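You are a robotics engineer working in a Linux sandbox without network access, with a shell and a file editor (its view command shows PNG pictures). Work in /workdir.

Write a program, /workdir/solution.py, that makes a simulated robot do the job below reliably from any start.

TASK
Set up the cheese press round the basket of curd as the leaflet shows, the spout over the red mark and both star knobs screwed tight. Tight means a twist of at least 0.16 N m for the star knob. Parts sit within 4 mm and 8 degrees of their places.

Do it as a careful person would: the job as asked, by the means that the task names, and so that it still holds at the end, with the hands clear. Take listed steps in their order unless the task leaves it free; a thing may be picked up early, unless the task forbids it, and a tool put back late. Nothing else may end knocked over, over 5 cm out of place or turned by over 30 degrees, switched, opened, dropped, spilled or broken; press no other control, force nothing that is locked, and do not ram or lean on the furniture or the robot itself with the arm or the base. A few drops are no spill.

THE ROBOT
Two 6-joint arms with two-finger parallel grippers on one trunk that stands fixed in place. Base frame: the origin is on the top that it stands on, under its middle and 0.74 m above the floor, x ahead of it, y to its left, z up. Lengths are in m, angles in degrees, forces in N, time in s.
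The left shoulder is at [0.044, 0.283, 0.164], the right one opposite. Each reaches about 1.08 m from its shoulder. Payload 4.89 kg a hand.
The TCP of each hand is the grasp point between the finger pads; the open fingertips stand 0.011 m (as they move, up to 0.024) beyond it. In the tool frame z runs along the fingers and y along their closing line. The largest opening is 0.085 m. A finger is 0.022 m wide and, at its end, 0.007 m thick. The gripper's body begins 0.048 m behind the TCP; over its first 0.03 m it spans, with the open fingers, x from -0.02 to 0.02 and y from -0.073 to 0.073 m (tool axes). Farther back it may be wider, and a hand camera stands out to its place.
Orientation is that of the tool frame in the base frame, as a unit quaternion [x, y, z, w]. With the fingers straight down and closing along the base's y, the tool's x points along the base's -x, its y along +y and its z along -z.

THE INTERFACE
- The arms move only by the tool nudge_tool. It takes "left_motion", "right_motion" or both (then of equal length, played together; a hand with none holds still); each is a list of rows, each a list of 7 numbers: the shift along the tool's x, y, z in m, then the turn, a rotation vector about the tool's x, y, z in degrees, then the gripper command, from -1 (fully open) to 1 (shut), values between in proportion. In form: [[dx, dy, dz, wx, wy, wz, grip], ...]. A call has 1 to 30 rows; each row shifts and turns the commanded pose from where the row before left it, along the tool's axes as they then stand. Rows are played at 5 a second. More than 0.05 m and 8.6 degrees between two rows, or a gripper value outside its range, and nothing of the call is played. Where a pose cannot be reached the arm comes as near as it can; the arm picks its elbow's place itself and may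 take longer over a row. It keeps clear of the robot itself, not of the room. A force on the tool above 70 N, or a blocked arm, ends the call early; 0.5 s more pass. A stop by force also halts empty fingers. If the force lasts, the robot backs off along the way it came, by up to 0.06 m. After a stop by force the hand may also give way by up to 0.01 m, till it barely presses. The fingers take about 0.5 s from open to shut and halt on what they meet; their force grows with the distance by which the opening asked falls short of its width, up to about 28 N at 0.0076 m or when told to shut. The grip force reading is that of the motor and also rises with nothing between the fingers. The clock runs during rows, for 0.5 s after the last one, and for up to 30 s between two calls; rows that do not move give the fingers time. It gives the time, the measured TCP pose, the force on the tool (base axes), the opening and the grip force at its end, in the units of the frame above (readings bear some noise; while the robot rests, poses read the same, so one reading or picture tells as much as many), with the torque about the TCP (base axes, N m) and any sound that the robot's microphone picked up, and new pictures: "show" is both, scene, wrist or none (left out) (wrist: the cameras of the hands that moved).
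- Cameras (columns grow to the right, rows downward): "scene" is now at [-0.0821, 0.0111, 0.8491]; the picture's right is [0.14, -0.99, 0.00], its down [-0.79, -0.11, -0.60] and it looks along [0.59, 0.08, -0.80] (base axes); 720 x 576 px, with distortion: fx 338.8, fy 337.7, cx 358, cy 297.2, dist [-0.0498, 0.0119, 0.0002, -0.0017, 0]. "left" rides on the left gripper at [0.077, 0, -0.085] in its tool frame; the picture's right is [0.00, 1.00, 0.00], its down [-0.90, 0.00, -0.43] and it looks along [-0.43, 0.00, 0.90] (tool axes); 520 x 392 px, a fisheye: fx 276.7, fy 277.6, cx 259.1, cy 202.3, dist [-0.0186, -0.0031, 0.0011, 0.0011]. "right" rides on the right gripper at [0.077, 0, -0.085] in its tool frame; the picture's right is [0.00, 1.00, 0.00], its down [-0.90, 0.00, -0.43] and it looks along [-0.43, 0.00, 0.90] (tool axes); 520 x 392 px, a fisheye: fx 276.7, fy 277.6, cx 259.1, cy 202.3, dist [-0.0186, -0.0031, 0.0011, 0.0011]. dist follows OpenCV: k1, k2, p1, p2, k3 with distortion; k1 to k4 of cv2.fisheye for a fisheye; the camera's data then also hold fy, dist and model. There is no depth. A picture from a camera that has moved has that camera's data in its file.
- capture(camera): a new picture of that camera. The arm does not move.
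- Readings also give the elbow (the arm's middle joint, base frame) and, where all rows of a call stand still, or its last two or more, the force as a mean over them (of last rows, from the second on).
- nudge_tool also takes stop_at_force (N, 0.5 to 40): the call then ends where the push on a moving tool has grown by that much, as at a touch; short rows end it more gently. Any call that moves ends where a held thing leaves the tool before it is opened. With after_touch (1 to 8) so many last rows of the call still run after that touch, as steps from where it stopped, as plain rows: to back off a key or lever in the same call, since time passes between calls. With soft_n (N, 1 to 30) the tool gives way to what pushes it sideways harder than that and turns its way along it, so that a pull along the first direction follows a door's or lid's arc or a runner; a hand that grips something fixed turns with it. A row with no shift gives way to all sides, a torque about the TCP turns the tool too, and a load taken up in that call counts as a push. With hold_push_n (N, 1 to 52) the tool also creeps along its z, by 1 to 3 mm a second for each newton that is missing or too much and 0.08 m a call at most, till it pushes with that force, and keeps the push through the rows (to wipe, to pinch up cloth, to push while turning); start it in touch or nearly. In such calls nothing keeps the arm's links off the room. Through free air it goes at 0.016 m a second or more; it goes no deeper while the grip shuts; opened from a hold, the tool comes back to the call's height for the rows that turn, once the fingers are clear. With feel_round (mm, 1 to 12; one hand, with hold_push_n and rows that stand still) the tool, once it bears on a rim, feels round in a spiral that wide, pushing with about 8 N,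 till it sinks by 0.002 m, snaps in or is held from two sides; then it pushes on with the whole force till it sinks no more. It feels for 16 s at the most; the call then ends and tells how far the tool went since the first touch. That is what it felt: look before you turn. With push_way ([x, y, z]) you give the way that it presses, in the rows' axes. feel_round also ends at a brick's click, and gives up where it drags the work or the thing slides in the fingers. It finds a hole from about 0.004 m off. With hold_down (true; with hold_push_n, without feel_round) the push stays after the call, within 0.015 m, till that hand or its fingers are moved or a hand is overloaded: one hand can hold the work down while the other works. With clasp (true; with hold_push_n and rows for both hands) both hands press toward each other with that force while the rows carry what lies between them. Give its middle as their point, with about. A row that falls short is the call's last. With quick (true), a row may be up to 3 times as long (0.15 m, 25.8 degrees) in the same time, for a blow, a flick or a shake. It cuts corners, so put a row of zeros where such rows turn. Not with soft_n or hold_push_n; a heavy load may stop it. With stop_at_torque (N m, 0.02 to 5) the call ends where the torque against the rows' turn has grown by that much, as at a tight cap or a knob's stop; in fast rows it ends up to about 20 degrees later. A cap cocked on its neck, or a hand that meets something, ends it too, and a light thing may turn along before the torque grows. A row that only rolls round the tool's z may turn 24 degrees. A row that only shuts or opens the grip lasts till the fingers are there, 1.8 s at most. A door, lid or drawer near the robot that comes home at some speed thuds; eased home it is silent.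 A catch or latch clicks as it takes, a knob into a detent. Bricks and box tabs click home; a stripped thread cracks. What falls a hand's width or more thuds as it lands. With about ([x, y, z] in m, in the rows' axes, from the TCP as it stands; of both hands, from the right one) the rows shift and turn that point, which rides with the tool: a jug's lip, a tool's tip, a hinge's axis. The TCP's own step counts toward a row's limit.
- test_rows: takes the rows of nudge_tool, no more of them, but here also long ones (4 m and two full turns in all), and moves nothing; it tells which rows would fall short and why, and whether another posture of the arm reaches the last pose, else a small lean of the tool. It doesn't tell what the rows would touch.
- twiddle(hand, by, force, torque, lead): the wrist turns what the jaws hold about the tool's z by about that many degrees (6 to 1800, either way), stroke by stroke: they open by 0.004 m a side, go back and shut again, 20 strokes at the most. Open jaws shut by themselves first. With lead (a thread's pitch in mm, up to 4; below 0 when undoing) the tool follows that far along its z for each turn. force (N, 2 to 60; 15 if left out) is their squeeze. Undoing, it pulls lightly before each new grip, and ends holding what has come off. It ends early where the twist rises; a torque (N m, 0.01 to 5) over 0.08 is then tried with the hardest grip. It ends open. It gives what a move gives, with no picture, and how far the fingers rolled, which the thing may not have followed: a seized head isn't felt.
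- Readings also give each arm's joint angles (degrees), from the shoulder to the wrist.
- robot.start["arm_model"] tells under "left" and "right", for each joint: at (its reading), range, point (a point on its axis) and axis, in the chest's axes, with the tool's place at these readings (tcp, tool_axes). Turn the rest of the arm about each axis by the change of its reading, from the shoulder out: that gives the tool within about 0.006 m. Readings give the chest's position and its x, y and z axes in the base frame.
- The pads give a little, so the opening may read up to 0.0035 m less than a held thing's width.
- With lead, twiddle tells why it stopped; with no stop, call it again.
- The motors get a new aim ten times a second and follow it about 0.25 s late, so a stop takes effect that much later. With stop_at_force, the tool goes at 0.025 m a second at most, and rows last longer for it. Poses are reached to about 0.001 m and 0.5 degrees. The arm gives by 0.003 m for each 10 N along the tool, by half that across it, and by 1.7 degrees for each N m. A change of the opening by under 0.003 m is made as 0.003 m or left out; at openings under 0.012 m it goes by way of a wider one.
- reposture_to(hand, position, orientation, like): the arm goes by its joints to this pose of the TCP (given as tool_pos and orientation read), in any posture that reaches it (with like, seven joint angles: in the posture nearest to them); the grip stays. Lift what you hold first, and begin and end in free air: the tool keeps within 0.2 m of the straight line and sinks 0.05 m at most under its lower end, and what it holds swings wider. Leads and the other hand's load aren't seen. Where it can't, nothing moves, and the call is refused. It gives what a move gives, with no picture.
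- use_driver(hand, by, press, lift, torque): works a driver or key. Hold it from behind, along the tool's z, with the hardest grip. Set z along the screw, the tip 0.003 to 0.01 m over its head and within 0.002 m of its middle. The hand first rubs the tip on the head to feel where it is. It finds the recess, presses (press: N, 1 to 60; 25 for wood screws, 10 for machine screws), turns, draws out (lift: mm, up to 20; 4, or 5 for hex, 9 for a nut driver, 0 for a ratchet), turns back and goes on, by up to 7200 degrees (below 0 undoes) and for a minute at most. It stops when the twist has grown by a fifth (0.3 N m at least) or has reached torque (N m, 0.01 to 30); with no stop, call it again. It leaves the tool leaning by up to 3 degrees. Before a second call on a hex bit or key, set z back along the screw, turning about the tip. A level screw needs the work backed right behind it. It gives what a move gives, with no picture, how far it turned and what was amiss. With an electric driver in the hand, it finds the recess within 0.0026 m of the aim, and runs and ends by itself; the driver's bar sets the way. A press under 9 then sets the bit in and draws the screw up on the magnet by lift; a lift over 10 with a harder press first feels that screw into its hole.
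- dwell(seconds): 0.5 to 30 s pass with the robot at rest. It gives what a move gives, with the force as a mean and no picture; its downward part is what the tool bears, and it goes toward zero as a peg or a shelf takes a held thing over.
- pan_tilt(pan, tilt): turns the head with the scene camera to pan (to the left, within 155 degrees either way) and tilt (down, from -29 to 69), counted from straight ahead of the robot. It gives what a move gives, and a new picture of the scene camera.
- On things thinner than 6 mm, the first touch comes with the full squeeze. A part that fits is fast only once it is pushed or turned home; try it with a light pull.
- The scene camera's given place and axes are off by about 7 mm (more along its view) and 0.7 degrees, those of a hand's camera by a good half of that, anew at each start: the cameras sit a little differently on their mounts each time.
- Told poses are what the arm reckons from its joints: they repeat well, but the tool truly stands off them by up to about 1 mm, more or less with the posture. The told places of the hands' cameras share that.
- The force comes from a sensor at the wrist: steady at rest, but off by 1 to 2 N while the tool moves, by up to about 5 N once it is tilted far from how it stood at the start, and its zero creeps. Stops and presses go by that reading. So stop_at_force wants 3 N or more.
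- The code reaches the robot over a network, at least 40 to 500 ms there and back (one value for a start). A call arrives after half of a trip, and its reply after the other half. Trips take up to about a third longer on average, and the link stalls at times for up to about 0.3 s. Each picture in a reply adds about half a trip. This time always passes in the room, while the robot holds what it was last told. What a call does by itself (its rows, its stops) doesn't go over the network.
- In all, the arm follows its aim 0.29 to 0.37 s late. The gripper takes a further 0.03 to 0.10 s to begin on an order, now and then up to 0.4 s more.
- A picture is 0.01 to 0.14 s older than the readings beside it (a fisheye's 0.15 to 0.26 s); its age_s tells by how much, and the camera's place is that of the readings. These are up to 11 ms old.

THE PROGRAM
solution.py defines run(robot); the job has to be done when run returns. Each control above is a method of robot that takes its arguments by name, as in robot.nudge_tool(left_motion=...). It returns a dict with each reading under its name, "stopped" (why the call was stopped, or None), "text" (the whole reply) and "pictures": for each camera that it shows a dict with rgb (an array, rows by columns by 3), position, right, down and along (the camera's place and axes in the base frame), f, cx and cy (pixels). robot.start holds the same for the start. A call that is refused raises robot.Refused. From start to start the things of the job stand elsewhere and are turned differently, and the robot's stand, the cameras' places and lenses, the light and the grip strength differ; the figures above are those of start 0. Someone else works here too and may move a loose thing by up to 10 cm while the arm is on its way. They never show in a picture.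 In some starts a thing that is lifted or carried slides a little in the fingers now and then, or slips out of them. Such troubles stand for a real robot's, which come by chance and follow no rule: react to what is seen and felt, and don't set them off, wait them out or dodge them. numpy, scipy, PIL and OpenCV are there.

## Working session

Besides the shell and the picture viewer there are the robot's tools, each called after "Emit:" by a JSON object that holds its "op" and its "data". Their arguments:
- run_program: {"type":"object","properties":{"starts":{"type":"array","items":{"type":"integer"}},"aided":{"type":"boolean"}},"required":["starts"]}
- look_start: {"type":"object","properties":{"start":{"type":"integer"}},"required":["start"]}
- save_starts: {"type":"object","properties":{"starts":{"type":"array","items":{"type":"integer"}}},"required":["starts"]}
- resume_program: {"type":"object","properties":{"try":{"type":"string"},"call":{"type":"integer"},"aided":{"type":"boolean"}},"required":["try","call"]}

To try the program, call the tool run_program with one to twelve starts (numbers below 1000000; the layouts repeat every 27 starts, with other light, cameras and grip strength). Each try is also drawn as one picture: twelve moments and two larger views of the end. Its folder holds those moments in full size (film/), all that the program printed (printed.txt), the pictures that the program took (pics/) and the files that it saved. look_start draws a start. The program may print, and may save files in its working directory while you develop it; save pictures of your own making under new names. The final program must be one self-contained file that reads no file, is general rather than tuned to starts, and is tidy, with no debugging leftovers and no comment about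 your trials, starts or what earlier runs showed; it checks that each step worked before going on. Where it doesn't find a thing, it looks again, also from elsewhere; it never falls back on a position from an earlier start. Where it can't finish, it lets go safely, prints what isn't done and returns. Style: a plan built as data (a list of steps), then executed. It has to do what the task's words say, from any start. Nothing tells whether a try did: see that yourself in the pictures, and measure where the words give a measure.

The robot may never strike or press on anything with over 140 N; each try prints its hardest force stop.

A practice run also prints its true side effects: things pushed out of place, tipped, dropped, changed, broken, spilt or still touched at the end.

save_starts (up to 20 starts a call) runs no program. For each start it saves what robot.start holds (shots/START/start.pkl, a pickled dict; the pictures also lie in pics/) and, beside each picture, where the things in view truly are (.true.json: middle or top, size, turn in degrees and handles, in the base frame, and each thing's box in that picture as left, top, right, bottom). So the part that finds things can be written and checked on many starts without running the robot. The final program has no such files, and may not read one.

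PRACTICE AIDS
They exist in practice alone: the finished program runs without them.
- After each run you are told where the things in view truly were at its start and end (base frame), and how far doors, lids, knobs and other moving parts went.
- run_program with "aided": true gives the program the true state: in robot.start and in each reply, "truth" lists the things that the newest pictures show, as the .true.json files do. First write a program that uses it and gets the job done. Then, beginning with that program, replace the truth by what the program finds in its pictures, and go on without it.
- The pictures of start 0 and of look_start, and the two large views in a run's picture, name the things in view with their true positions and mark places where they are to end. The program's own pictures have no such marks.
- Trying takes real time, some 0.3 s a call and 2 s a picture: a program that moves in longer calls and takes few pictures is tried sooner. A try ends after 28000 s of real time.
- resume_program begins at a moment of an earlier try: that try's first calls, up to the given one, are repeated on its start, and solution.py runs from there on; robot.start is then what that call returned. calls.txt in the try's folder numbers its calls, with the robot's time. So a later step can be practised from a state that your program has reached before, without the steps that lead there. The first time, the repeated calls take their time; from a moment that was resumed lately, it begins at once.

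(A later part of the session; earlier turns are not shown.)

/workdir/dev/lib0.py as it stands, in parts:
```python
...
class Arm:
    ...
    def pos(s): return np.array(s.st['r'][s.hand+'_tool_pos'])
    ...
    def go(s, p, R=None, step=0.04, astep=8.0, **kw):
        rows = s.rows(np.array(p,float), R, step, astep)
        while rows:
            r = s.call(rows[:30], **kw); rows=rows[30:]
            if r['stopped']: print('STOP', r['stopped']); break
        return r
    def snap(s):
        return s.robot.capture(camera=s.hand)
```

View /workdir/m.png

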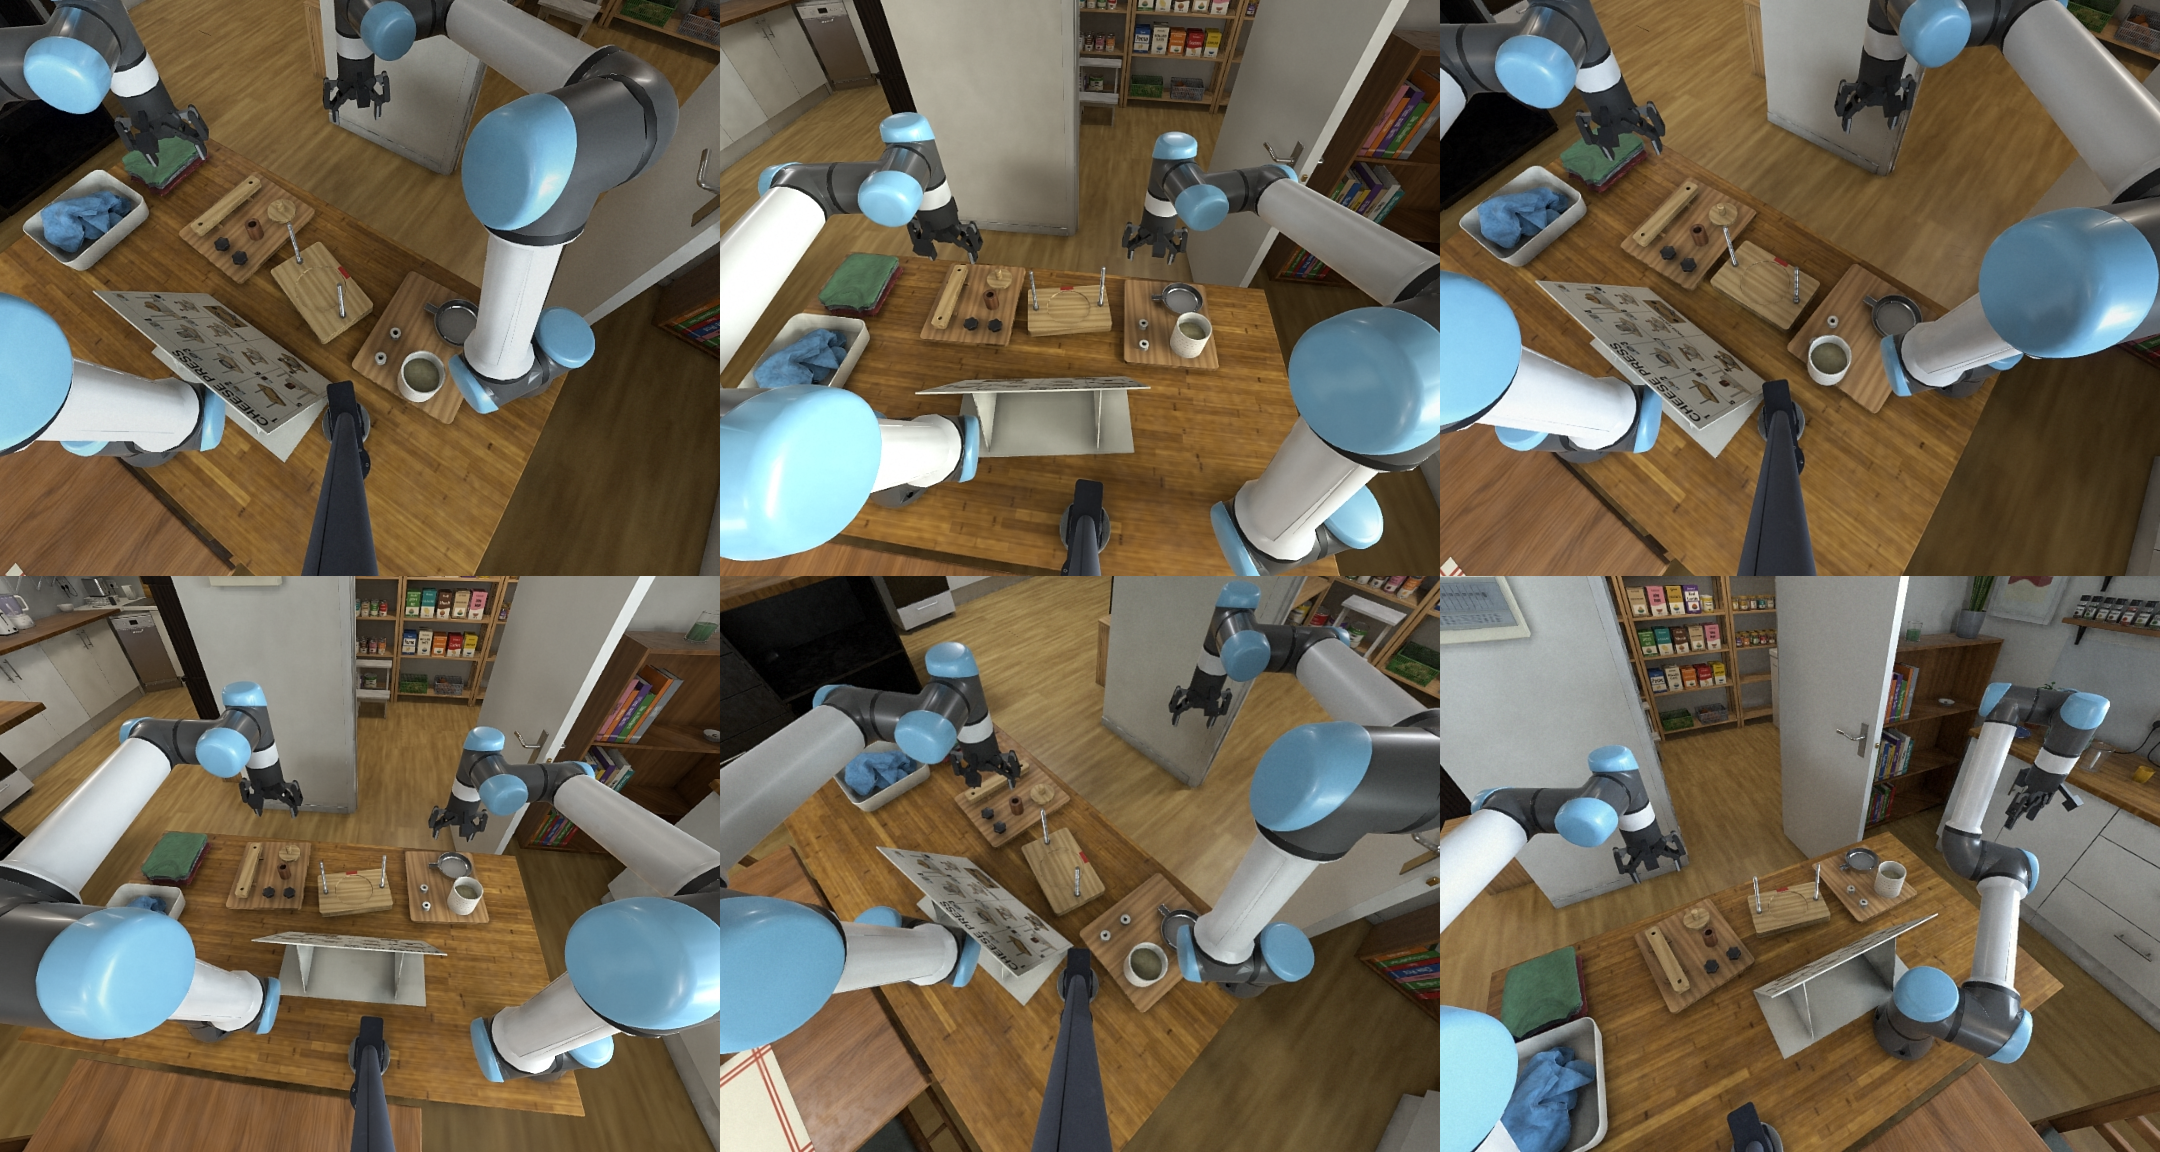

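View /workdir/runs/005_start25/pics/000_scene.png

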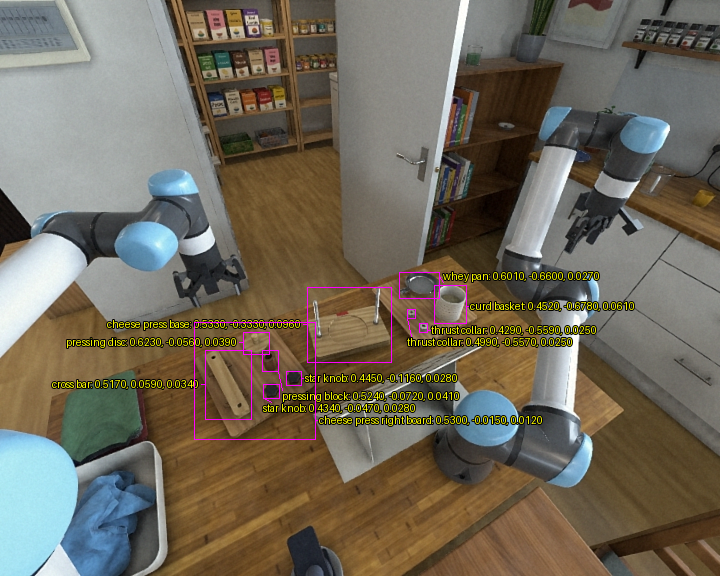

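```bash
cd /workdir; python3 -c "
import pickle,numpy as np
for s in (0,25,7):
    st=pickle.load(open(f'shots/{s}/start.pkl','rb'))
    for h in ('left','right'):
        print(s,h)
        for k,v in st['arm_model'][h].items(): print('   ',k,v)
"
```

```text
0 left
    at [6.73, -17.27, 0.0, 104.39, 87.15, 89.98, 6.72]
    range [[-170.0, 170.0], [-95.0, 112.0], [0.0, 0.0], [2.0, 164.0], [-66.0, 273.0], [-170.0, 170.0], [-175.0, 175.0]]
    point [[0.06, 0.42, 0.0], [0.0438, 0.283, 0.0], [0.0438, 0.283, 0.0], [-0.0661, 0.4278, 0.4059], [0.3227, 0.3819, 0.4256], [0.3078, 0.2558, 0.4256], [0.4072, 0.2441, 0.3256]]
    axis [[0.0, 0.0, -1.0], [0.1172, 0.9931, 0.0], [0.0, 0.0, 0.0], [0.1172, 0.9931, 0.0], [-0.1172, -0.9931, 0.0], [0.9931, -0.1172, 0.0005], [-0.0004, 0.0004, 1.0]]
    slides [False, False, False, False, False, False, False]
    tcp [0.4072, 0.244, 0.1836]
    tool_axes [[-1.0, 0.0003, -0.0004], [0.0003, 1.0, -0.0004], [0.0004, -0.0004, -1.0]]
0 right
    at [0.41, 14.59, 0.0, 84.37, 99.12, 90.07, 0.33]
    range [[-170.0, 170.0], [-95.0, 112.0], [0.0, 0.0], [2.0, 164.0], [-66.0, 273.0], [-170.0, 170.0], [-175.0, 175.0]]
    point [[0.06, -0.42, 0.0], [0.059, -0.282, 0.0], [0.059, -0.282, 0.0], [0.167, -0.4122, 0.4113], [0.5542, -0.4094, 0.3503], [0.5533, -0.2824, 0.3503], [0.6536, -0.2818, 0.2505]]
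    axis [[0.0, 0.0, 1.0], [-0.0072, 1.0, 0.0], [0.0, 0.0, 0.0], [-0.0072, 1.0, 0.0], [0.0072, -1.0, 0.0], [-1.0, -0.0072, -0.0027], [0.0027, -0.0013, -1.0]]
    slides [False, False, False, False, False, False, False]
    tcp [0.654, -0.282, 0.1085]
    tool_axes [[-1.0, -0.0015, -0.0027], [-0.0015, 1.0, -0.0013], [0.0027, -0.0013, -1.0]]
25 left
    at [28.64, 20.91, 0.0, 70.37, 91.37, 90.0, 28.62]
    range [[-170.0, 170.0], [-95.0, 112.0], [0.0, 0.0], [2.0, 164.0], [-66.0, 273.0], [-170.0, 170.0], [-175.0, 175.0]]
    point [[0.06, 0.42, 0.0], [-0.0061, 0.2989, 0.0], [-0.0061, 0.2989, 0.0], [0.1898, 0.3412, 0.397], [0.5338, 0.1533, 0.3883], [0.4729, 0.0419, 0.3883], [0.5608, -0.0061, 0.2885]]
    axis [[0.0, 0.0, -1.0], [0.4792, 0.8777, 0.0], [0.0, 0.0, 0.0], [0.4792, 0.8777, 0.0], [-0.4792, -0.8777, 0.0], [0.8777, -0.4792, 0.0016], [-0.0014, 0.0008, 1.0]]
    slides [False, False, False, False, False, False, False]
    tcp [0.561, -0.0062, 0.1464]
    tool_axes [[-1.0, 0.0003, -0.0014], [0.0003, 1.0, -0.0008], [0.0014, -0.0008, -1.0]]
25 right
    at [128.9, -77.33, 0.0, 52.67, -24.63, 90.03, 128.95]
    range [[-170.0, 170.0], [-95.0, 112.0], [0.0, 0.0], [2.0, 164.0], [-66.0, 273.0], [-170.0, 170.0], [-175.0, 175.0]]
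    point [[0.06, -0.42, 0.0], [-0.0474, -0.5067, 0.0], [-0.0474, -0.5067, 0.0], [0.315, -0.7471, 0.0933], [0.4177, -0.8744, 0.4495], [0.3189, -0.9541, 0.4495], [0.2561, -0.8762, 0.3496]]
    axis [[0.0, 0.0, 1.0], [-0.7782, -0.628, 0.0], [0.0, 0.0, 0.0], [-0.7782, -0.628, 0.0], [0.7782, 0.628, 0.0], [0.628, -0.7782, -0.0005], [0.0, 0.0007, -1.0]]
    slides [False, False, False, False, False, False, False]
    tcp [0.2561, -0.8761, 0.2075]
    tool_axes [[-1.0, 0.0008, 0.0], [0.0008, 1.0, 0.0007], [0.0, 0.0007, -1.0]]
7 left
    at [5.98, -3.75, 0.0, 95.5, 91.85, 89.91, 6.04]
    range [[-170.0, 170.0], [-95.0, 112.0], [0.0, 0.0], [2.0, 164.0], [-66.0, 273.0], [-170.0, 170.0], [-175.0, 175.0]]
    point [[0.06, 0.42, 0.0], [0.0456, 0.2828, 0.0], [0.0456, 0.2828, 0.0], [0.0316, 0.4159, 0.4241], [0.4213, 0.3751, 0.4121], [0.4081, 0.2488, 0.4121], [0.5077, 0.2382, 0.3123]]
    axis [[0.0, 0.0, -1.0], [0.1041, 0.9946, 0.0], [0.0, 0.0, 0.0], [0.1041, 0.9946, 0.0], [-0.1041, -0.9946, 0.0], [0.9946, -0.1041, 0.0017], [-0.0015, 0.0018, 1.0]]
    slides [False, False, False, False, False, False, False]
    tcp [0.5079, 0.238, 0.1702]
    tool_axes [[-1.0, -0.0011, -0.0015], [-0.0011, 1.0, -0.0018], [0.0015, -0.0018, -1.0]]
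7 right
    at [14.29, 19.08, 0.0, 78.48, 97.6, 90.0, 14.28]
    range [[-170.0, 170.0], [-95.0, 112.0], [0.0, 0.0], [2.0, 164.0], [-66.0, 273.0], [-170.0, 170.0], [-175.0, 175.0]]
    point [[0.06, -0.42, 0.0], [0.0259, -0.2863, 0.0], [0.0259, -0.2863, 0.0], [0.1929, -0.3789, 0.4017], [0.5695, -0.283, 0.3501], [0.5381, -0.16, 0.3501], [0.6351, -0.1353, 0.2501]]
    axis [[0.0, 0.0, 1.0], [-0.2468, 0.9691, 0.0], [0.0, 0.0, 0.0], [-0.2468, 0.9691, 0.0], [0.2468, -0.9691, 0.0], [-0.9691, -0.2468, -0.0007], [0.0006, 0.0002, -1.0]]
    slides [False, False, False, False, False, False, False]
    tcp [0.6352, -0.1352, 0.1081]
    tool_axes [[-1.0, -0.0001, -0.0006], [-0.0001, 1.0, 0.0002], [0.0006, 0.0002, -1.0]]
```

```bash
cd /workdir; cat > dev/cam.py <<'EOF'
import numpy as np, cv2, pickle, json
from scipy.spatial.transform import Rotation as Rot
def axes(p): 
    M=np.array([p['right'],p['down'],p['along']],float).T
    u,_,v=np.linalg.svd(M); return u@v
def proj(p,X):
    Xc=(np.atleast_2d(X)-p['position'])@axes(p)
    d=p['dist']
    if p['model']=='fisheye':
        r=np.hypot(Xc[:,0],Xc[:,1])+1e-12; th=np.arctan2(r,Xc[:,2]); t2=th*th
        td=th*(1+t2*(d[0]+t2*(d[1]+t2*(d[2]+t2*d[3]))))
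        x=Xc[:,0]*td/r; y=Xc[:,1]*td/r
    else:
        a=Xc[:,0]/Xc[:,2]; b=Xc[:,1]/Xc[:,2]; r2=a*a+b*b; k=1+r2*(d[0]+r2*(d[1]+r2*d[4]))
        x=a*k+2*d[2]*a*b+d[3]*(r2+2*a*a); y=b*k+d[2]*(r2+2*b*b)+2*d[3]*a*b
    return np.c_[p['f']*x+p['cx'],p['fy']*y+p['cy']]
def ray(p,uv):
    K=np.array([[p['f'],0,p['cx']],[0,p['fy'],p['cy']],[0,0,1.]]); uv=np.array(uv,float).reshape(-1,1,2)
    n=(cv2.fisheye.undistortPoints(uv,K,np.array(p['dist'],float)) if p['model']=='fisheye' else cv2.undistortPoints(uv,K,np.array(p['dist'],float))).reshape(-1,2)
    return np.c_[n,np.ones(len(n))]@axes(p).T
def onplane(p,uv,z):
    d=ray(p,uv); return p['position']+d*((z-p['position'][2])/d[:,2])[:,None]
def draw(p,curves,s=2,img=None,col=(255,0,255)):
    if img is None: img=cv2.resize(p['rgb'],None,fx=s,fy=s,interpolation=cv2.INTER_CUBIC)
    for c in curves:
        q=((proj(p,c)+.5)*s-.5)
        cv2.polylines(img,[np.round(np.clip(q,-5000,5000)*16).astype(np.int32)],False,col,1,cv2.LINE_AA,4)
    return img
def poly(P,n=20):
    P=np.array(P,float); return np.vstack([np.linspace(P[i],P[i+1],n) for i in range(len(P)-1)])
def circ(c,r,z,n=60):
    a=np.linspace(0,2*np.pi,n); return np.c_[c[0]+r*np.cos(a),c[1]+r*np.sin(a),np.full(n,z)]
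def place(P,c,yaw):
    return Rot.from_euler('z',yaw,degrees=True).apply(P)+[c[0],c[1],0]
def save(name,imgs,cols=3):
    h=max(i.shape[0] for i in imgs); w=max(i.shape[1] for i in imgs); cols=min(cols,len(imgs))
    W=np.zeros((h*((len(imgs)+cols-1)//cols),w*cols,3),np.uint8)
    for k,i in enumerate(imgs):
        if i.ndim==2: i=np.dstack([i]*3)
        W[(k//cols)*h:(k//cols)*h+i.shape[0],(k%cols)*w:(k%cols)*w+i.shape[1]]=i
    cv2.imwrite(name,W[:,:,::-1])
def truth(s):
    T={}
    for c in ['scene','left','right']:
        for t in json.load(open(f'/workdir/shots/{s}/pics/000_{c}.true.json'))['things']:
            T[(t['name'],tuple(t['centre']))]=t
    return list(T.values())
def start(s): return pickle.load(open(f'/workdir/shots/{s}/start.pkl','rb'))
EOF
cat > dev/t1.py <<'EOF'
from cam import *
def leaf(c,yaw):
    f=-0.0965; run=0.125
    return [place(poly([(-.21,f,0),(.21,f,0),(.21,f+run,.265),(-.21,f+run,.265),(-.21,f,0)]),c,yaw),
            place(poly([(-.17,f,0),(.17,f,0),(.17,-f,0),(-.17,-f,0),(-.17,f,0)]),c,yaw)]
o=pickle.load(open('/workdir/runs/004_start0/out.pkl','rb'))
im=[]
for i in (0,4):
    im.append(draw(o[i]['pictures']['left'],leaf((.228,.126),96),s=1.5))
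for s in (0,8,1,22):
    t=[t for t in truth(s) if 'leaflet' in t['name']][0]
    im.append(draw(start(s)['pictures']['scene'],leaf(t['centre'],t['yaw']),s=2)[450:1040,200:980])
save('/workdir/m.png',im,2)
EOF
cd dev; python3 t1.py
```

```text
(no output)
```

View /workdir/m.png

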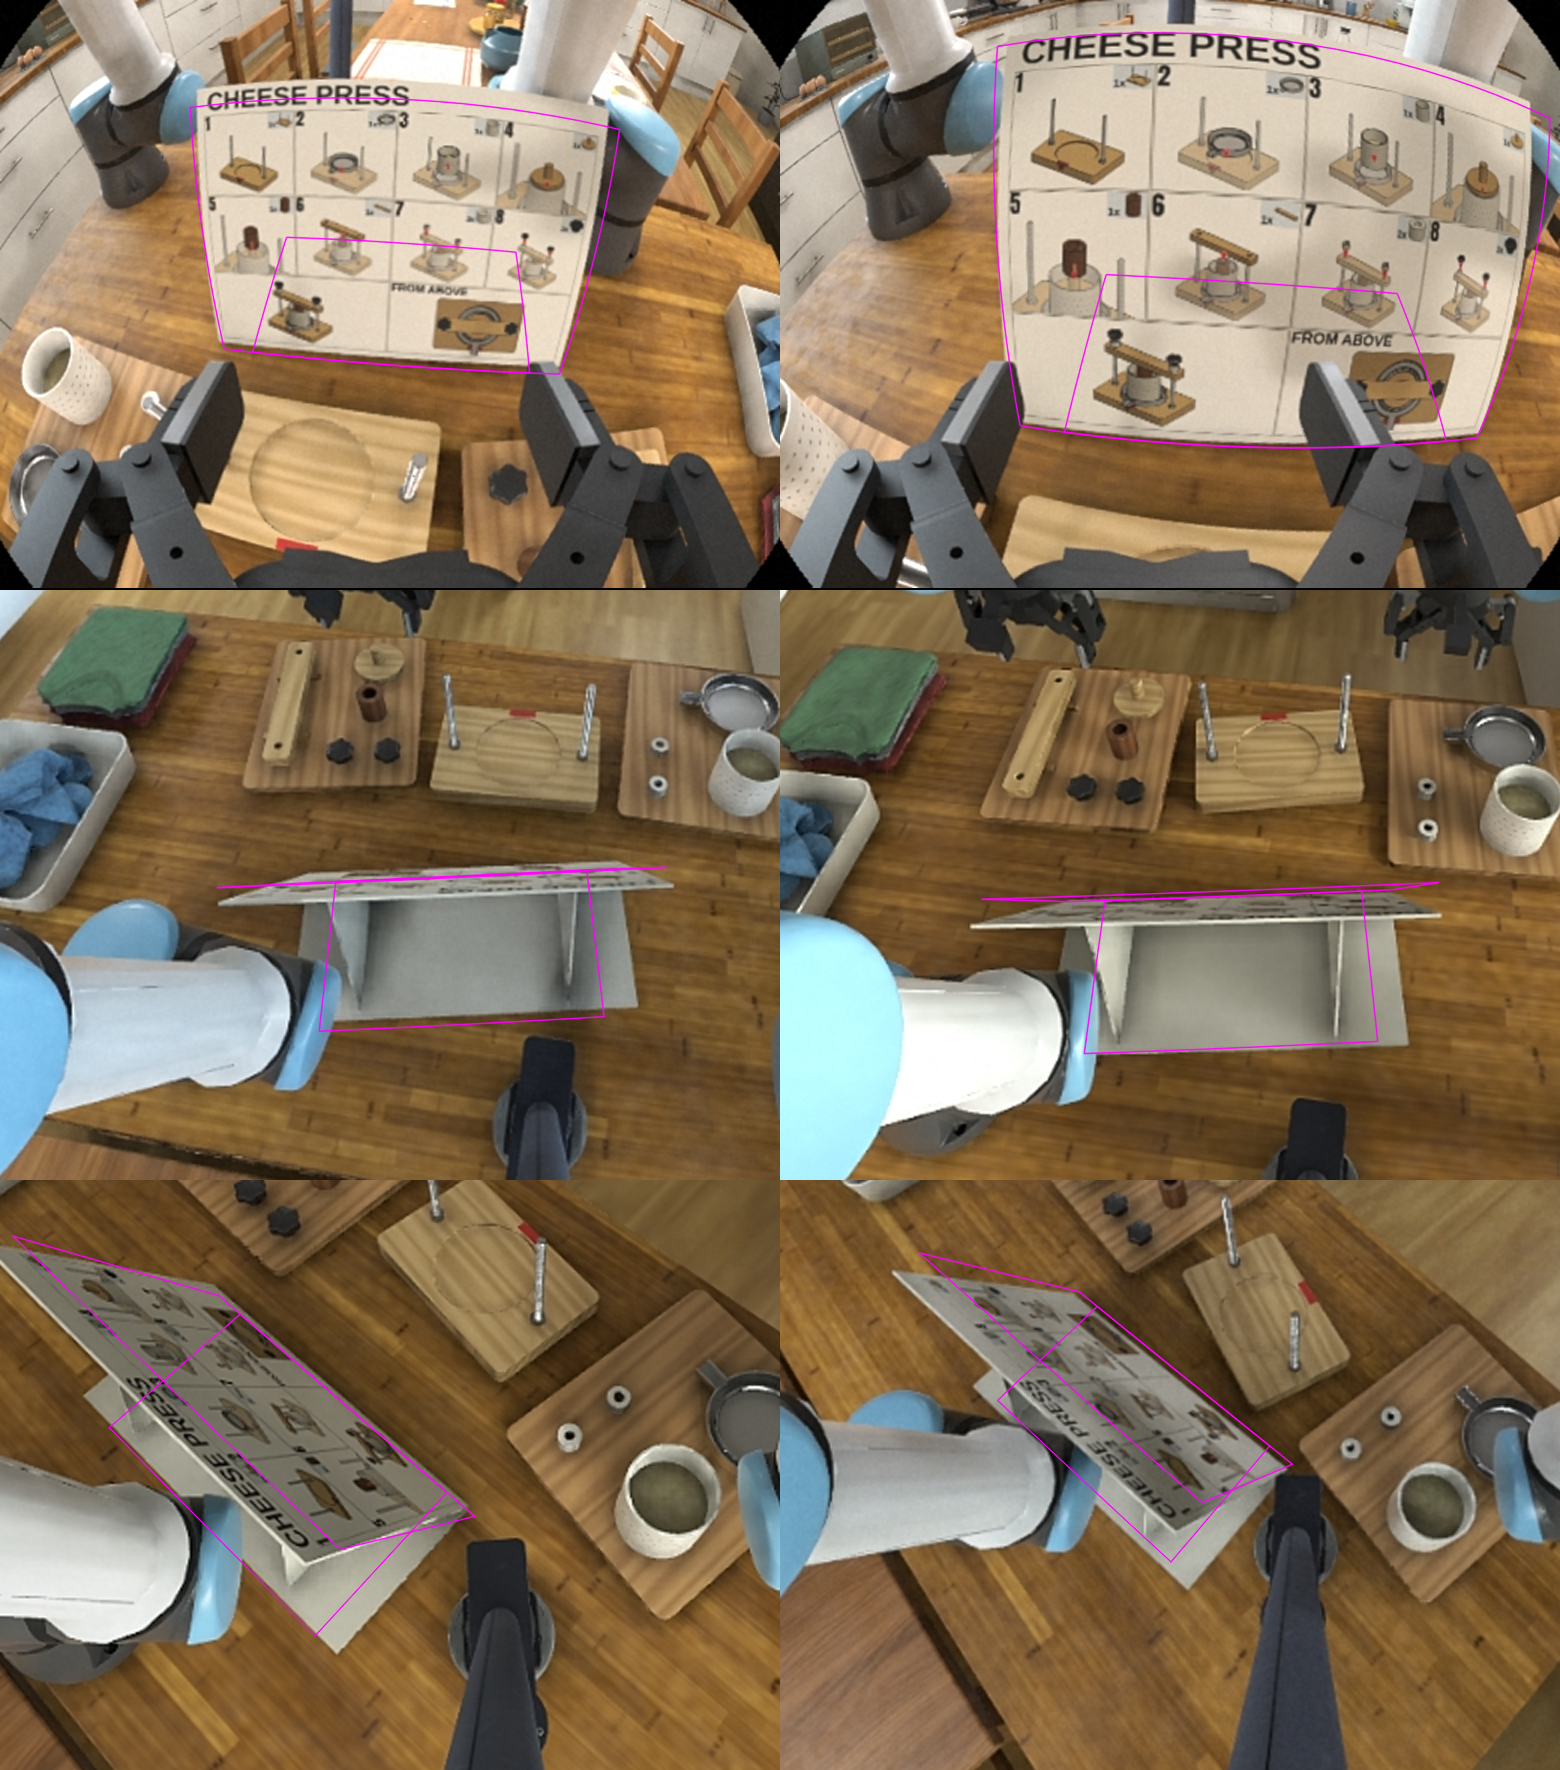

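```bash
cd /workdir/dev; cat > kin.py <<'EOF'
import numpy as np
from scipy.spatial.transform import Rotation as Rot
def down(yaw, pitch=0.0, roll=0.0):
    return (Rot.from_euler('z', yaw, degrees=True) * Rot.from_quat([0,1,0,0]) * Rot.from_euler('y', pitch, degrees=True)* Rot.from_euler('x', roll, degrees=True)).as_matrix()
Z=np.array([0,0,1.])
def ik(hand,p,R,flip=False):
    """returns joints (6) and link points"""
    s=1.0 if hand=='left' else -1.0
    base=np.array([0.06,0.42*s,0.164])
    w3=p-0.242*R[:,2]
    d=w3-base; r=np.hypot(d[0],d[1]); off=0.134
    if r<off+0.01: return None
    az=np.arctan2(d[1],d[0])+s*np.arcsin(off/r)
    f=np.array([np.cos(az),np.sin(az),0]); lat=-s*np.array([-np.sin(az),np.cos(az),0])
    a=np.cross(lat,R[:,2])*s
    n=np.linalg.norm(a)
    if n<0.1: return None
    a=a/n*(-1 if flip else 1)
    w2=w3-0.1*a
    u=(w2-base)@f; v=w2[2]-base[2]; D=np.hypot(u,v)
    c=(D*D-0.425**2-0.392**2)/(2*0.425*0.392)
    if abs(c)>1: return None
    el=np.arccos(c)
    sh=np.arctan2(u,v)-np.arctan2(0.392*np.sin(el),0.425+0.392*np.cos(el))
    w1=np.degrees(sh+el-np.arctan2(a@f,a[2]))+90
    w1=(w1+66)%360-66
    wr2=np.degrees(np.arccos(np.clip(lat@R[:,2],-1,1)))*(-1 if flip else 1)
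    j7=s*np.degrees(np.arctan2(a@R[:,1],-a@R[:,0]))
    q=np.array([-s*np.degrees(az),np.degrees(sh),np.degrees(el),w1,wr2,j7])
    S=base+0.138*lat; E=S+0.425*(np.sin(sh)*f+np.cos(sh)*Z); E2=E-0.131*lat; W1=w2-0.127*lat
    return q,dict(base=base,S=S,E=E,E2=E2,W1=W1,W2=w2,W3=w3,a=a,lat=lat)
def segdist(a,b,P):
    d=b-a; t=np.clip((P-a)@d/(d@d),0,1); return np.linalg.norm(P-a-t[:,None]*d,axis=1).min()
def leafpts(c,yaw):
    u,v=np.meshgrid(np.linspace(-.21,.21,85),np.linspace(0,1,30))
    P=np.c_[u.ravel(),-0.0965+0.150*v.ravel(),0.263*v.ravel()]
    return Rot.from_euler('z',yaw,degrees=True).apply(P)+[c[0],c[1],0]
if __name__=='__main__':
    print(ik('left',np.array([0.4072,0.2441,0.3474]),down(0))[0], 'want 6.7 -17.3 104.4 87.2 90 6.7')
    print(ik('right',np.array([0.6353,-0.1352,0.2721]),down(0))[0], 'want 14.29, 19.08, 78.48, 97.6, 90.0, 14.28')
    print(ik('left',np.array([0.3991,0.1605,0.2001]),Rot.from_quat([-0.081,0.815,-0.057,-0.571]).as_matrix())[0],'want 8.0, 27.3, 87.6, 46.1, 71.8, 6.8')
    for p,R,c,y in [((0.5,0.17,0.33),down(11,60),(.228,.126),96),((0.4,0.26,0.27),down(11,65),(.228,.126),96),((0.38,0.26,0.2),down(11,70),(.228,.126),96),((0.52,0.33,0.14),down(0,25),(.228,.126),96),((0.62,0.35,0.14),down(0,25),(.24,.129),94),((0.55,0.46,0.14),down(0,25),(.241,.13),93)]:
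        q,L=ik('left',np.array(p),R); print(q.round(1),segdist(L['S'],L['E'],leafpts(c,y)))
EOF
python3 kin.py; sed -i 's/run=0.125/run=0.15/; s/\.265/.263/g; s/\.17,/.21,/g' t1.py; python3 t1.py
```

```text
[  6.72989361 -17.25868815 104.40212308  87.14343492  90.
  -6.72989361] want 6.7 -17.3 104.4 87.2 90 6.7
[ 14.28878814  19.11696784  78.42664509  97.54361293  90.
 -14.28878814] want 14.29, 19.08, 78.48, 97.6, 90.0, 14.28
[ 8.03104316 27.34756855 87.61724834 46.03122963 71.80140103 -6.83489069] want 8.0, 27.3, 87.6, 46.1, 71.8, 6.8
[ 6.6 31.5 57.  29.7 74.8 -9. ] 0.04624967234196869
[-1.6 18.  87.6 40.9 81.5 -4. ] 0.058258260293168926
[-1.8 21.8 95.9 47.9 81.4 -3.2] 0.049684236942841485
[ -4.5  15.1 101.   91.2  91.9   4.1] 0.05761598171275169
[-5.6 27.4 83.5 86.  92.4  5.1] 0.04506173183675815
[-16.9  18.2  97.1  91.3  97.1  15.4] 0.04510061034157818
```

View /workdir/m.png

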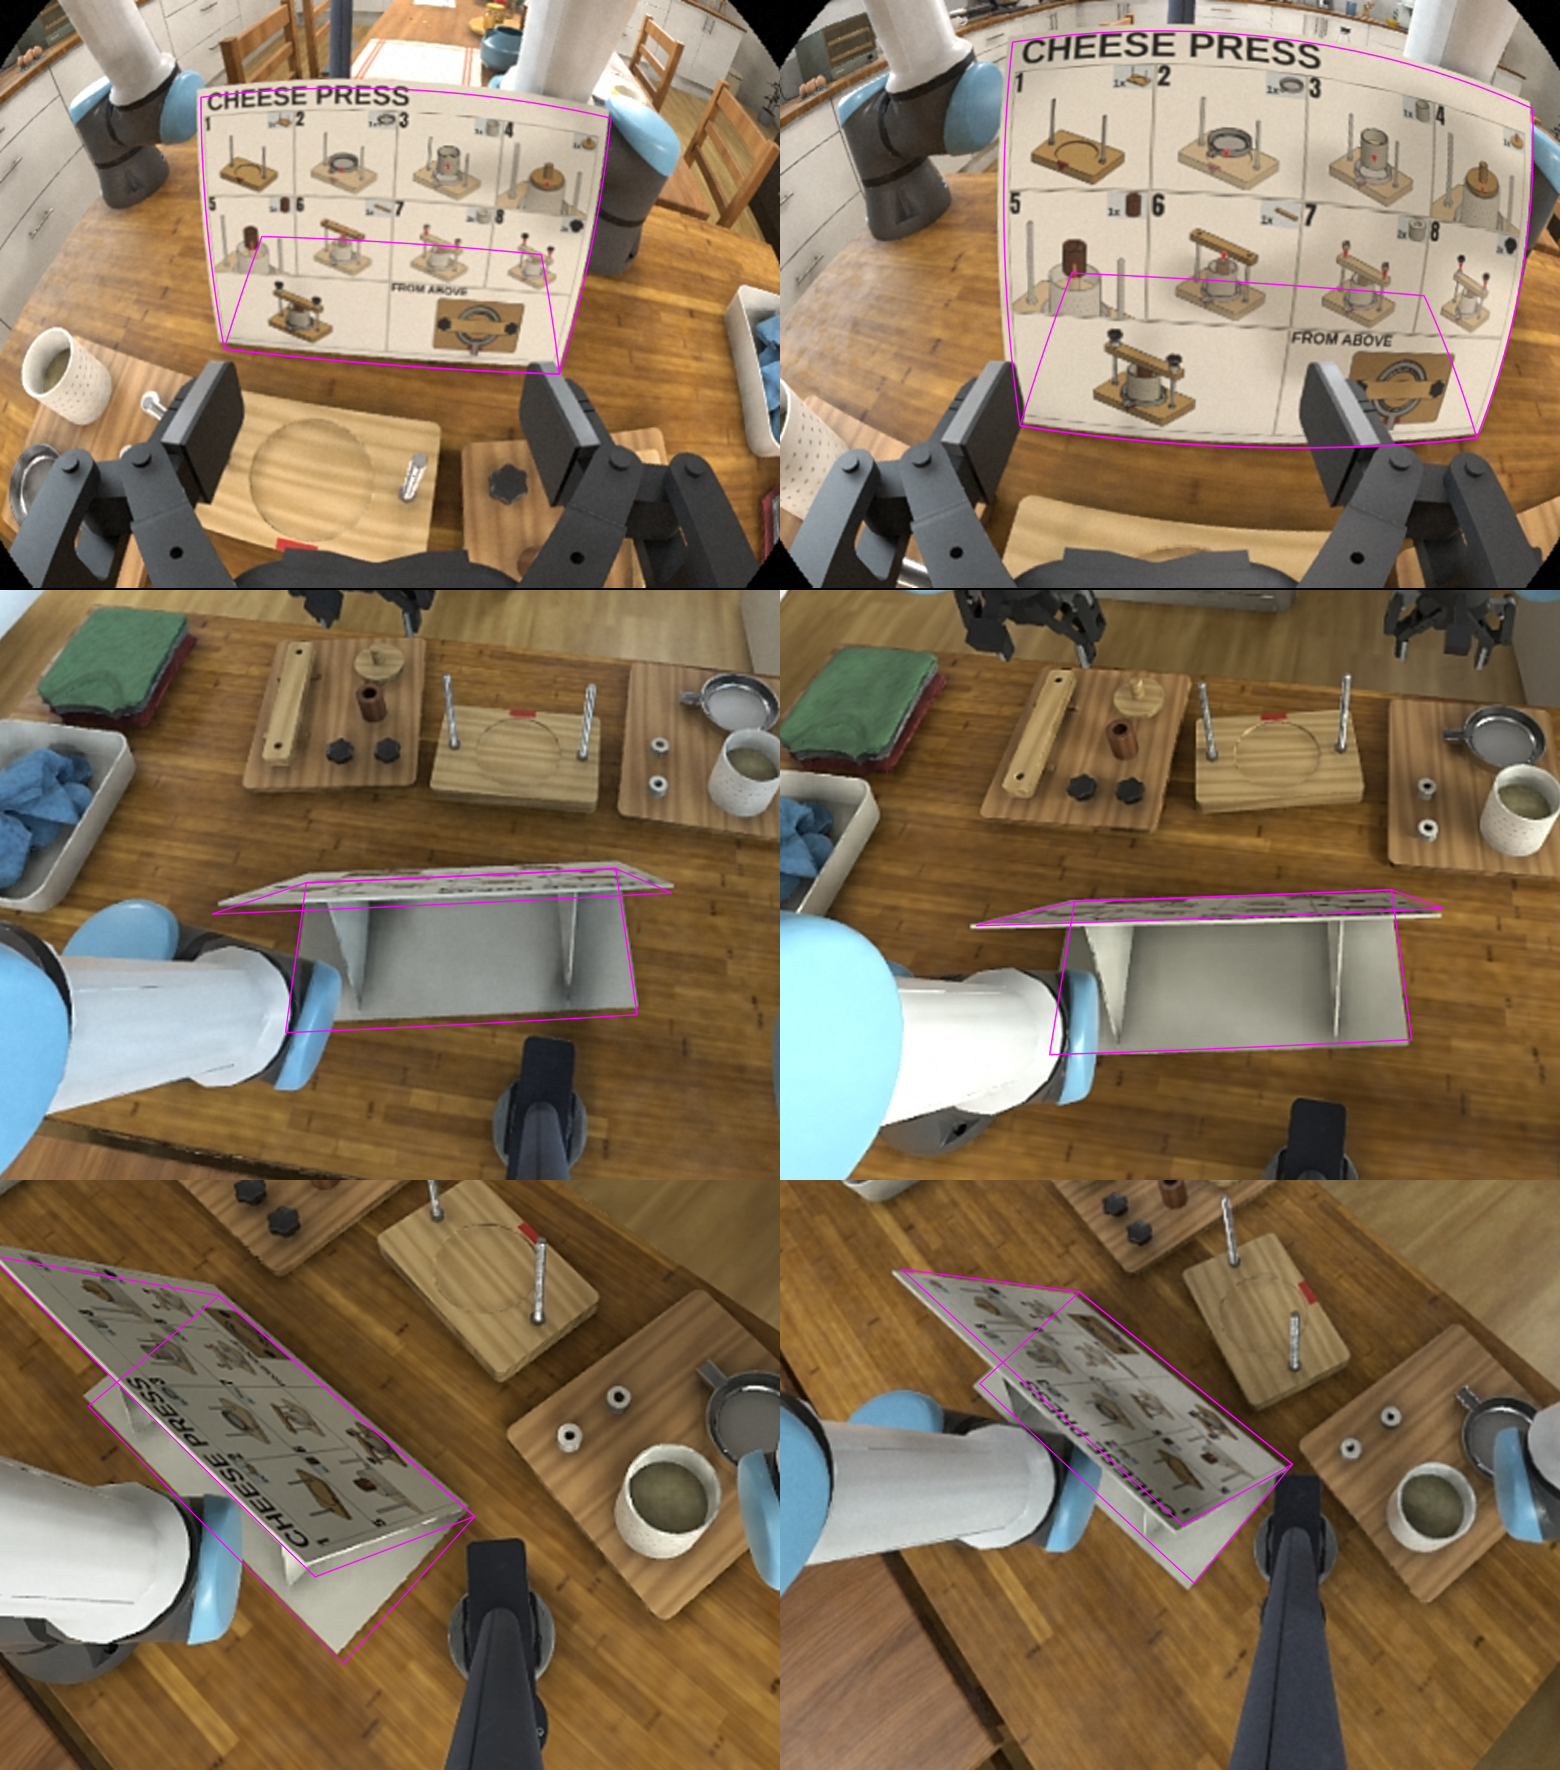

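```bash
cd /workdir/dev; sed -i 's/j7=s\*np.degrees/j7=-s*np.degrees/; s/0.150\*v/0.146*v/' kin.py; cat > t2.py <<'EOF'
from cam import *
from kin import *
def clear(h,p,R,LP):
    r=ik(h,np.array(p),R)
    if r is None: return None
    q,L=r
    if not(12<q[2]<155): return None
    return min(segdist(L['S'],L['E'],LP)-.05, segdist(L['base'],L['S']+.0*L['lat'],LP)-.06,segdist(L['E2'],L['W1'],LP)-.04,segdist(L['W1'],L['W2'],LP)-.045,segdist(L['W2'],L['W3'],LP)-.045)
for s in range(27):
    T=truth(s); lf=[t for t in T if 'leaflet' in t['name']]
    if not lf: print(s,'no leaflet'); continue
    LP=leafpts(lf[0]['centre'],lf[0]['yaw'])
    st=start(s)
    out=f"{s:2d} start {1000*clear('left',st['left_tool_pos'],down(0),LP):4.0f} |"
    for n in ['disc','block','bar','knob','base']:
        for t in [t for t in T if t['name'].endswith(n)]:
            p=np.array(t['centre']); p[2]=t['foot_top_z'][1]-.01
            if n=='base': p[2]=.1
            def f(h,pit):
                if n=='bar': Rs=[down(t['yaw'],a) for a in np.linspace(-pit,pit,5)]
                else: Rs=[down(y,a) for y in range(0,360,20) for a in np.linspace(0,pit,3)] if pit else [down(0)]
                v=[clear(h,p,R,LP) for R in Rs]; v=[x for x in v if x is not None]
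                return max(v) if v else None
            l0,l30=f('left',0),f('left',30)
            rt=next((a for a in (0,10,20,30,40,50) if f('right',a) is not None),99)
            out+=f" {n} L{1000*l0:3.0f}/{1000*l30:3.0f} R{rt:2d} |"
    print(out)
EOF
python3 t2.py
```

```text
 0 start   44 | disc L-47/-27 R20 | block L-25/ -1 R 0 | bar L-48/-46 R40 | knob L -4/ 22 R 0 | knob L-23/  6 R 0 | base L 38/ 61 R 0 |
 1 start   50 | disc L  5/ 16 R 0 | block L 20/ 31 R 0 | bar L-10/ -9 R99 | knob L 26/ 40 R 0 | knob L 12/ 22 R 0 | base L 80/101 R 0 |
 2 start   58 | disc L-18/ -4 R 0 | block L-10/  7 R 0 | bar L-40/-40 R10 | knob L -8/ 13 R 0 | knob L-24/ -9 R 0 | base L 54/ 79 R 0 |
 3 start   39 | disc L-14/ -1 R 0 | block L -3/ 14 R 0 | bar L-33/-33 R 0 | knob L  4/ 25 R 0 | knob L-14/  2 R 0 | base L 69/ 95 R 0 |
4 no leaflet
 5 start   59 | disc L  6/ 17 R 0 | block L 25/ 37 R 0 | bar L -4/ -2 R99 | knob L 36/ 50 R 0 | knob L 21/ 32 R 0 | base L 93/112 R 0 |
 6 start   48 | disc L 21/ 32 R 0 | block L 37/ 50 R 0 | bar L  6/  6 R 0 | knob L 23/ 57 R 0 | knob L 28/ 39 R 0 | base L 99/120 R 0 |
 7 start   32 | disc L -2/  9 R 0 | block L 12/ 26 R 0 | bar L-19/-19 R 0 | knob L 18/ 35 R 0 | knob L  2/ 16 R 0 | base L 86/111 R 0 |
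 8 start   47 | disc L-18/  1 R20 | block L  4/ 27 R 0 | bar L-37/-37 R99 | knob L 23/ 49 R 0 | knob L  1/ 29 R 0 | base L 51/ 73 R 0 |
 9 start   36 | disc L  5/ 16 R 0 | block L 22/ 37 R 0 | bar L -8/ -8 R 0 | knob L 32/ 49 R 0 | knob L 15/ 30 R 0 | base L 84/107 R 0 |
10 no leaflet
11 start   57 | disc L-18/ -7 R 0 | block L-11/  4 R 0 | bar L-36/-36 R99 | knob L -8/  9 R 0 | knob L-21/ -9 R 0 | base L 49/ 73 R 0 |
12 start   46 | disc L-14/ -4 R 0 | block L -2/ 10 R 0 | bar L-29/-29 R20 | knob L  4/ 19 R 0 | knob L-10/  1 R 0 | base L 64/ 89 R 0 |
13 start   42 | disc L-14/  5 R 0 | block L  5/ 29 R 0 | bar L-28/-21 R99 | knob L 22/ 50 R 0 | knob L -2/ 28 R 0 | base L 50/ 73 R 0 |
14 start   33 | disc L -3/  8 R 0 | block L 12/ 25 R 0 | bar L-17/-16 R 0 | knob L 20/ 36 R 0 | knob L  5/ 17 R 0 | base L 80/104 R 0 |
15 start   47 | disc L-17/ -6 R 0 | block L -6/  8 R 0 | bar L-33/-33 R 0 | knob L -0/ 18 R 0 | knob L-15/ -2 R 0 | base L 61/ 88 R 0 |
16 start   53 | disc L -9/ -1 R10 | block L  7/ 26 R 0 | bar L -5/  0 R40 | knob L 25/ 48 R 0 | knob L  9/ 32 R 0 | base L 58/ 81 R 0 |
17 start   69 | disc L -2/ 10 R 0 | block L 17/ 29 R 0 | bar L-12/-10 R99 | knob L 27/ 41 R 0 | knob L 13/ 24 R 0 | base L 90/113 R 0 |
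18 start   50 | disc L  8/ 18 R 0 | block L 25/ 37 R 0 | bar L -4/ -3 R 0 | knob L 33/ 48 R 0 | knob L 19/ 30 R 0 | base L 78/ 99 R 0 |
19 start   78 | disc L  4/ 20 R20 | block L 26/ 47 R 0 | bar L -5/ -5 R99 | knob L 45/ 70 R 0 | knob L 25/ 52 R 0 | base L 92/110 R 0 |
20 start   44 | disc L-15/  0 R 0 | block L -5/ 12 R 0 | bar L-39/-39 R 0 | knob L -2/ 20 R 0 | knob L-20/ -3 R 0 | base L 69/ 94 R 0 |
21 start   57 | disc L-18/ -5 R 0 | block L-12/  4 R 0 | bar L-42/-42 R10 | knob L-11/  8 R 0 | knob L-26/-12 R 0 | base L 62/ 88 R 0 |
22 start   37 | disc L-20/ -6 R 0 | block L-11/  6 R 0 | bar L-43/-43 R10 | knob L -7/ 13 R 0 | knob L-24/ -9 R 0 | base L 75/100 R 0 |
23 start   30 | disc L -2/  9 R 0 | block L 15/ 27 R 0 | bar L-13/-12 R99 | knob L 23/ 38 R 0 | knob L  9/ 20 R 0 | base L 68/ 89 R 0 |
24 start   39 | disc L-17/ -3 R 0 | block L -6/ 11 R 0 | bar L-37/-37 R10 | knob L -0/ 21 R 0 | knob L-18/ -2 R 0 | base L 64/ 90 R 0 |
25 no leaflet
26 start   52 | disc L-26/-18 R10 | block L-22/ -6 R 0 | bar L-18/-14 R99 | knob L -8/ 15 R 0 | knob L-21/ -1 R 0 | base L 24/ 47 R 0 |
```

```bash
cd /workdir; cat > dev/e2.py <<'EOF'
def run(robot):
    st={'r':robot.start}
    L=Arm(robot,'left',st); Rr=Arm(robot,'right',st)
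    out=[]
    def shot(a,tag):
        r=a.snap(); r['read']=st['r']; r['tag']=tag; r['hand']=a.hand; out.append(r)
    T={t['name']:np.array(t['centre']) for t in robot.start['truth']}
    b=T['cheese press base']
    for dp,R in [((0,0,.27),down(0)),((0,0,.27),down(80)),((0,0,.27),down(150)),((0,0,.27),down(0)),((0,0,.27),down(-80)),((0,0,.27),down(-150)),((0,0,.27),down(-60)),((0.0,.1,.25),down(0,25)),((0,-.08,.25),down(0,25)),((0.02,0,.22),down(0,25))]:
        L.go(np.r_[b[:2],0]+dp,R); shot(L,'base')
    for n,h in [('pressing block',.06),('pressing disc',.06),('star knob',.04),('cross bar',.08)]:
        p=T[n]
        L.go(np.r_[L.pos[:2],.25],down(0)); L.go(np.r_[p[:2],.25])
        for R in [down(0),down(-70),down(0,12)]:
            L.go(p+[0,0,h+.02],R); shot(L,n)
    L.go(np.r_[L.pos[:2],.3],down(0)); L.go((.45,.25,.3))
    p=T['whey pan']
    Rr.go(np.r_[p[:2],.25])
    for dp,R in [((0,0,.17),down(0)),((0,0,.17),down(80)),((0,0,.17),down(150)),((0,0,.17),down(0)),((0,0,.17),down(-80)),((0,0,.17),down(-150)),((0,0,.17),down(0)),((0.02,0,.07),down(0,25)),((0.0,0.02,.07),down(-90,0)),((0.0,0.06,.06),down(-90,-25))]:
        Rr.go(p+dp,R); shot(Rr,'pan')
    Rr.go(np.r_[Rr.pos[:2],.2],down(0))
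    p=T['curd basket']
    for dp,R in [((0,0,.12),down(0)),((0,0,.12),down(180-20)),((0.07,0,.12),down(180-20)),((0,0,.12),down(0,25))]:
        Rr.go(p+dp,R); shot(Rr,'basket')
    p=T['thrust collar']
    Rr.go(np.r_[p[:2],.2],down(0))
    for dp,R in [((0,0,.06),down(0)),((0,0,.03),down(0))]:
        Rr.go(p+dp,R); shot(Rr,'collar')
    Rr.go(np.r_[Rr.pos[:2],.3],down(0))
    Rr.go((.47,-.02,.32),down(90,-50)); shot(Rr,'other')
    L.go((.45,.25,.3),down(90)); shot(Rr,'other')
    Rr.go((.5,-.12,.2),down(90,-35)); shot(Rr,'rods')
    pickle.dump(out,open('out.pkl','wb'))
EOF
cat dev/lib0.py dev/e2.py > solution.py
```

```text
(no output)
```

Emit:
{"op": "run_program", "data": {"starts": [19], "aided": true}}

```text
start 19: the program ran to its end; ended at 137 s after 96 calls; force stops 0; side effects: none; picture: runs/006_start19/film.png
truly, at the start (base frame, m): cheese press base middle [0.482, 0.092, 0.096], turned 103.0 degrees; whey pan middle [0.62, -0.242, 0.027], turned -176.0 degrees; curd basket middle [0.472, -0.268, 0.061], turned 94.0 degrees; pressing disc middle [0.627, 0.353, 0.039], turned 95.0 degrees; pressing block middle [0.528, 0.345, 0.041], turned 95.0 degrees; cross bar middle [0.532, 0.475, 0.034], turned -175.0 degrees; thrust collar middle [0.513, -0.144, 0.025], turned 94.0 degrees; thrust collar middle [0.443, -0.149, 0.025], turned 94.0 degrees; star knob middle [0.446, 0.308, 0.028], turned 95.0 degrees; star knob middle [0.44, 0.377, 0.028], turned 95.0 degrees; cheese press left board middle [0.548, -0.217, 0.014], turned 94.0 degrees; cheese press right board middle [0.538, 0.401, 0.012], turned 95.0 degrees; cheese press leaflet middle [0.227, 0.067, 0.133], turned 91.0 degrees
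truly, at the end (base frame, m): cheese press base middle [0.482, 0.092, 0.096], turned 103.0 degrees; whey pan middle [0.612, -0.179, 0.027], turned -176.0 degrees; curd basket middle [0.472, -0.268, 0.061], turned 94.0 degrees; pressing disc middle [0.627, 0.353, 0.039], turned 95.0 degrees; pressing block middle [0.528, 0.345, 0.041], turned 95.0 degrees; cross bar middle [0.532, 0.475, 0.034], turned -175.0 degrees; thrust collar middle [0.513, -0.144, 0.025], turned 94.0 degrees; thrust collar middle [0.443, -0.149, 0.025], turned 94.0 degrees; star knob middle [0.446, 0.308, 0.028], turned 95.0 degrees; star knob middle [0.44, 0.377, 0.028], turned 95.0 degrees; cheese press left board middle [0.548, -0.217, 0.014], turned 94.0 degrees; cheese press right board middle [0.538, 0.401, 0.012], turned 95.0 degrees; cheese press leaflet middle [0.233, 0.07, 0.133], turned 90.0 degrees
```

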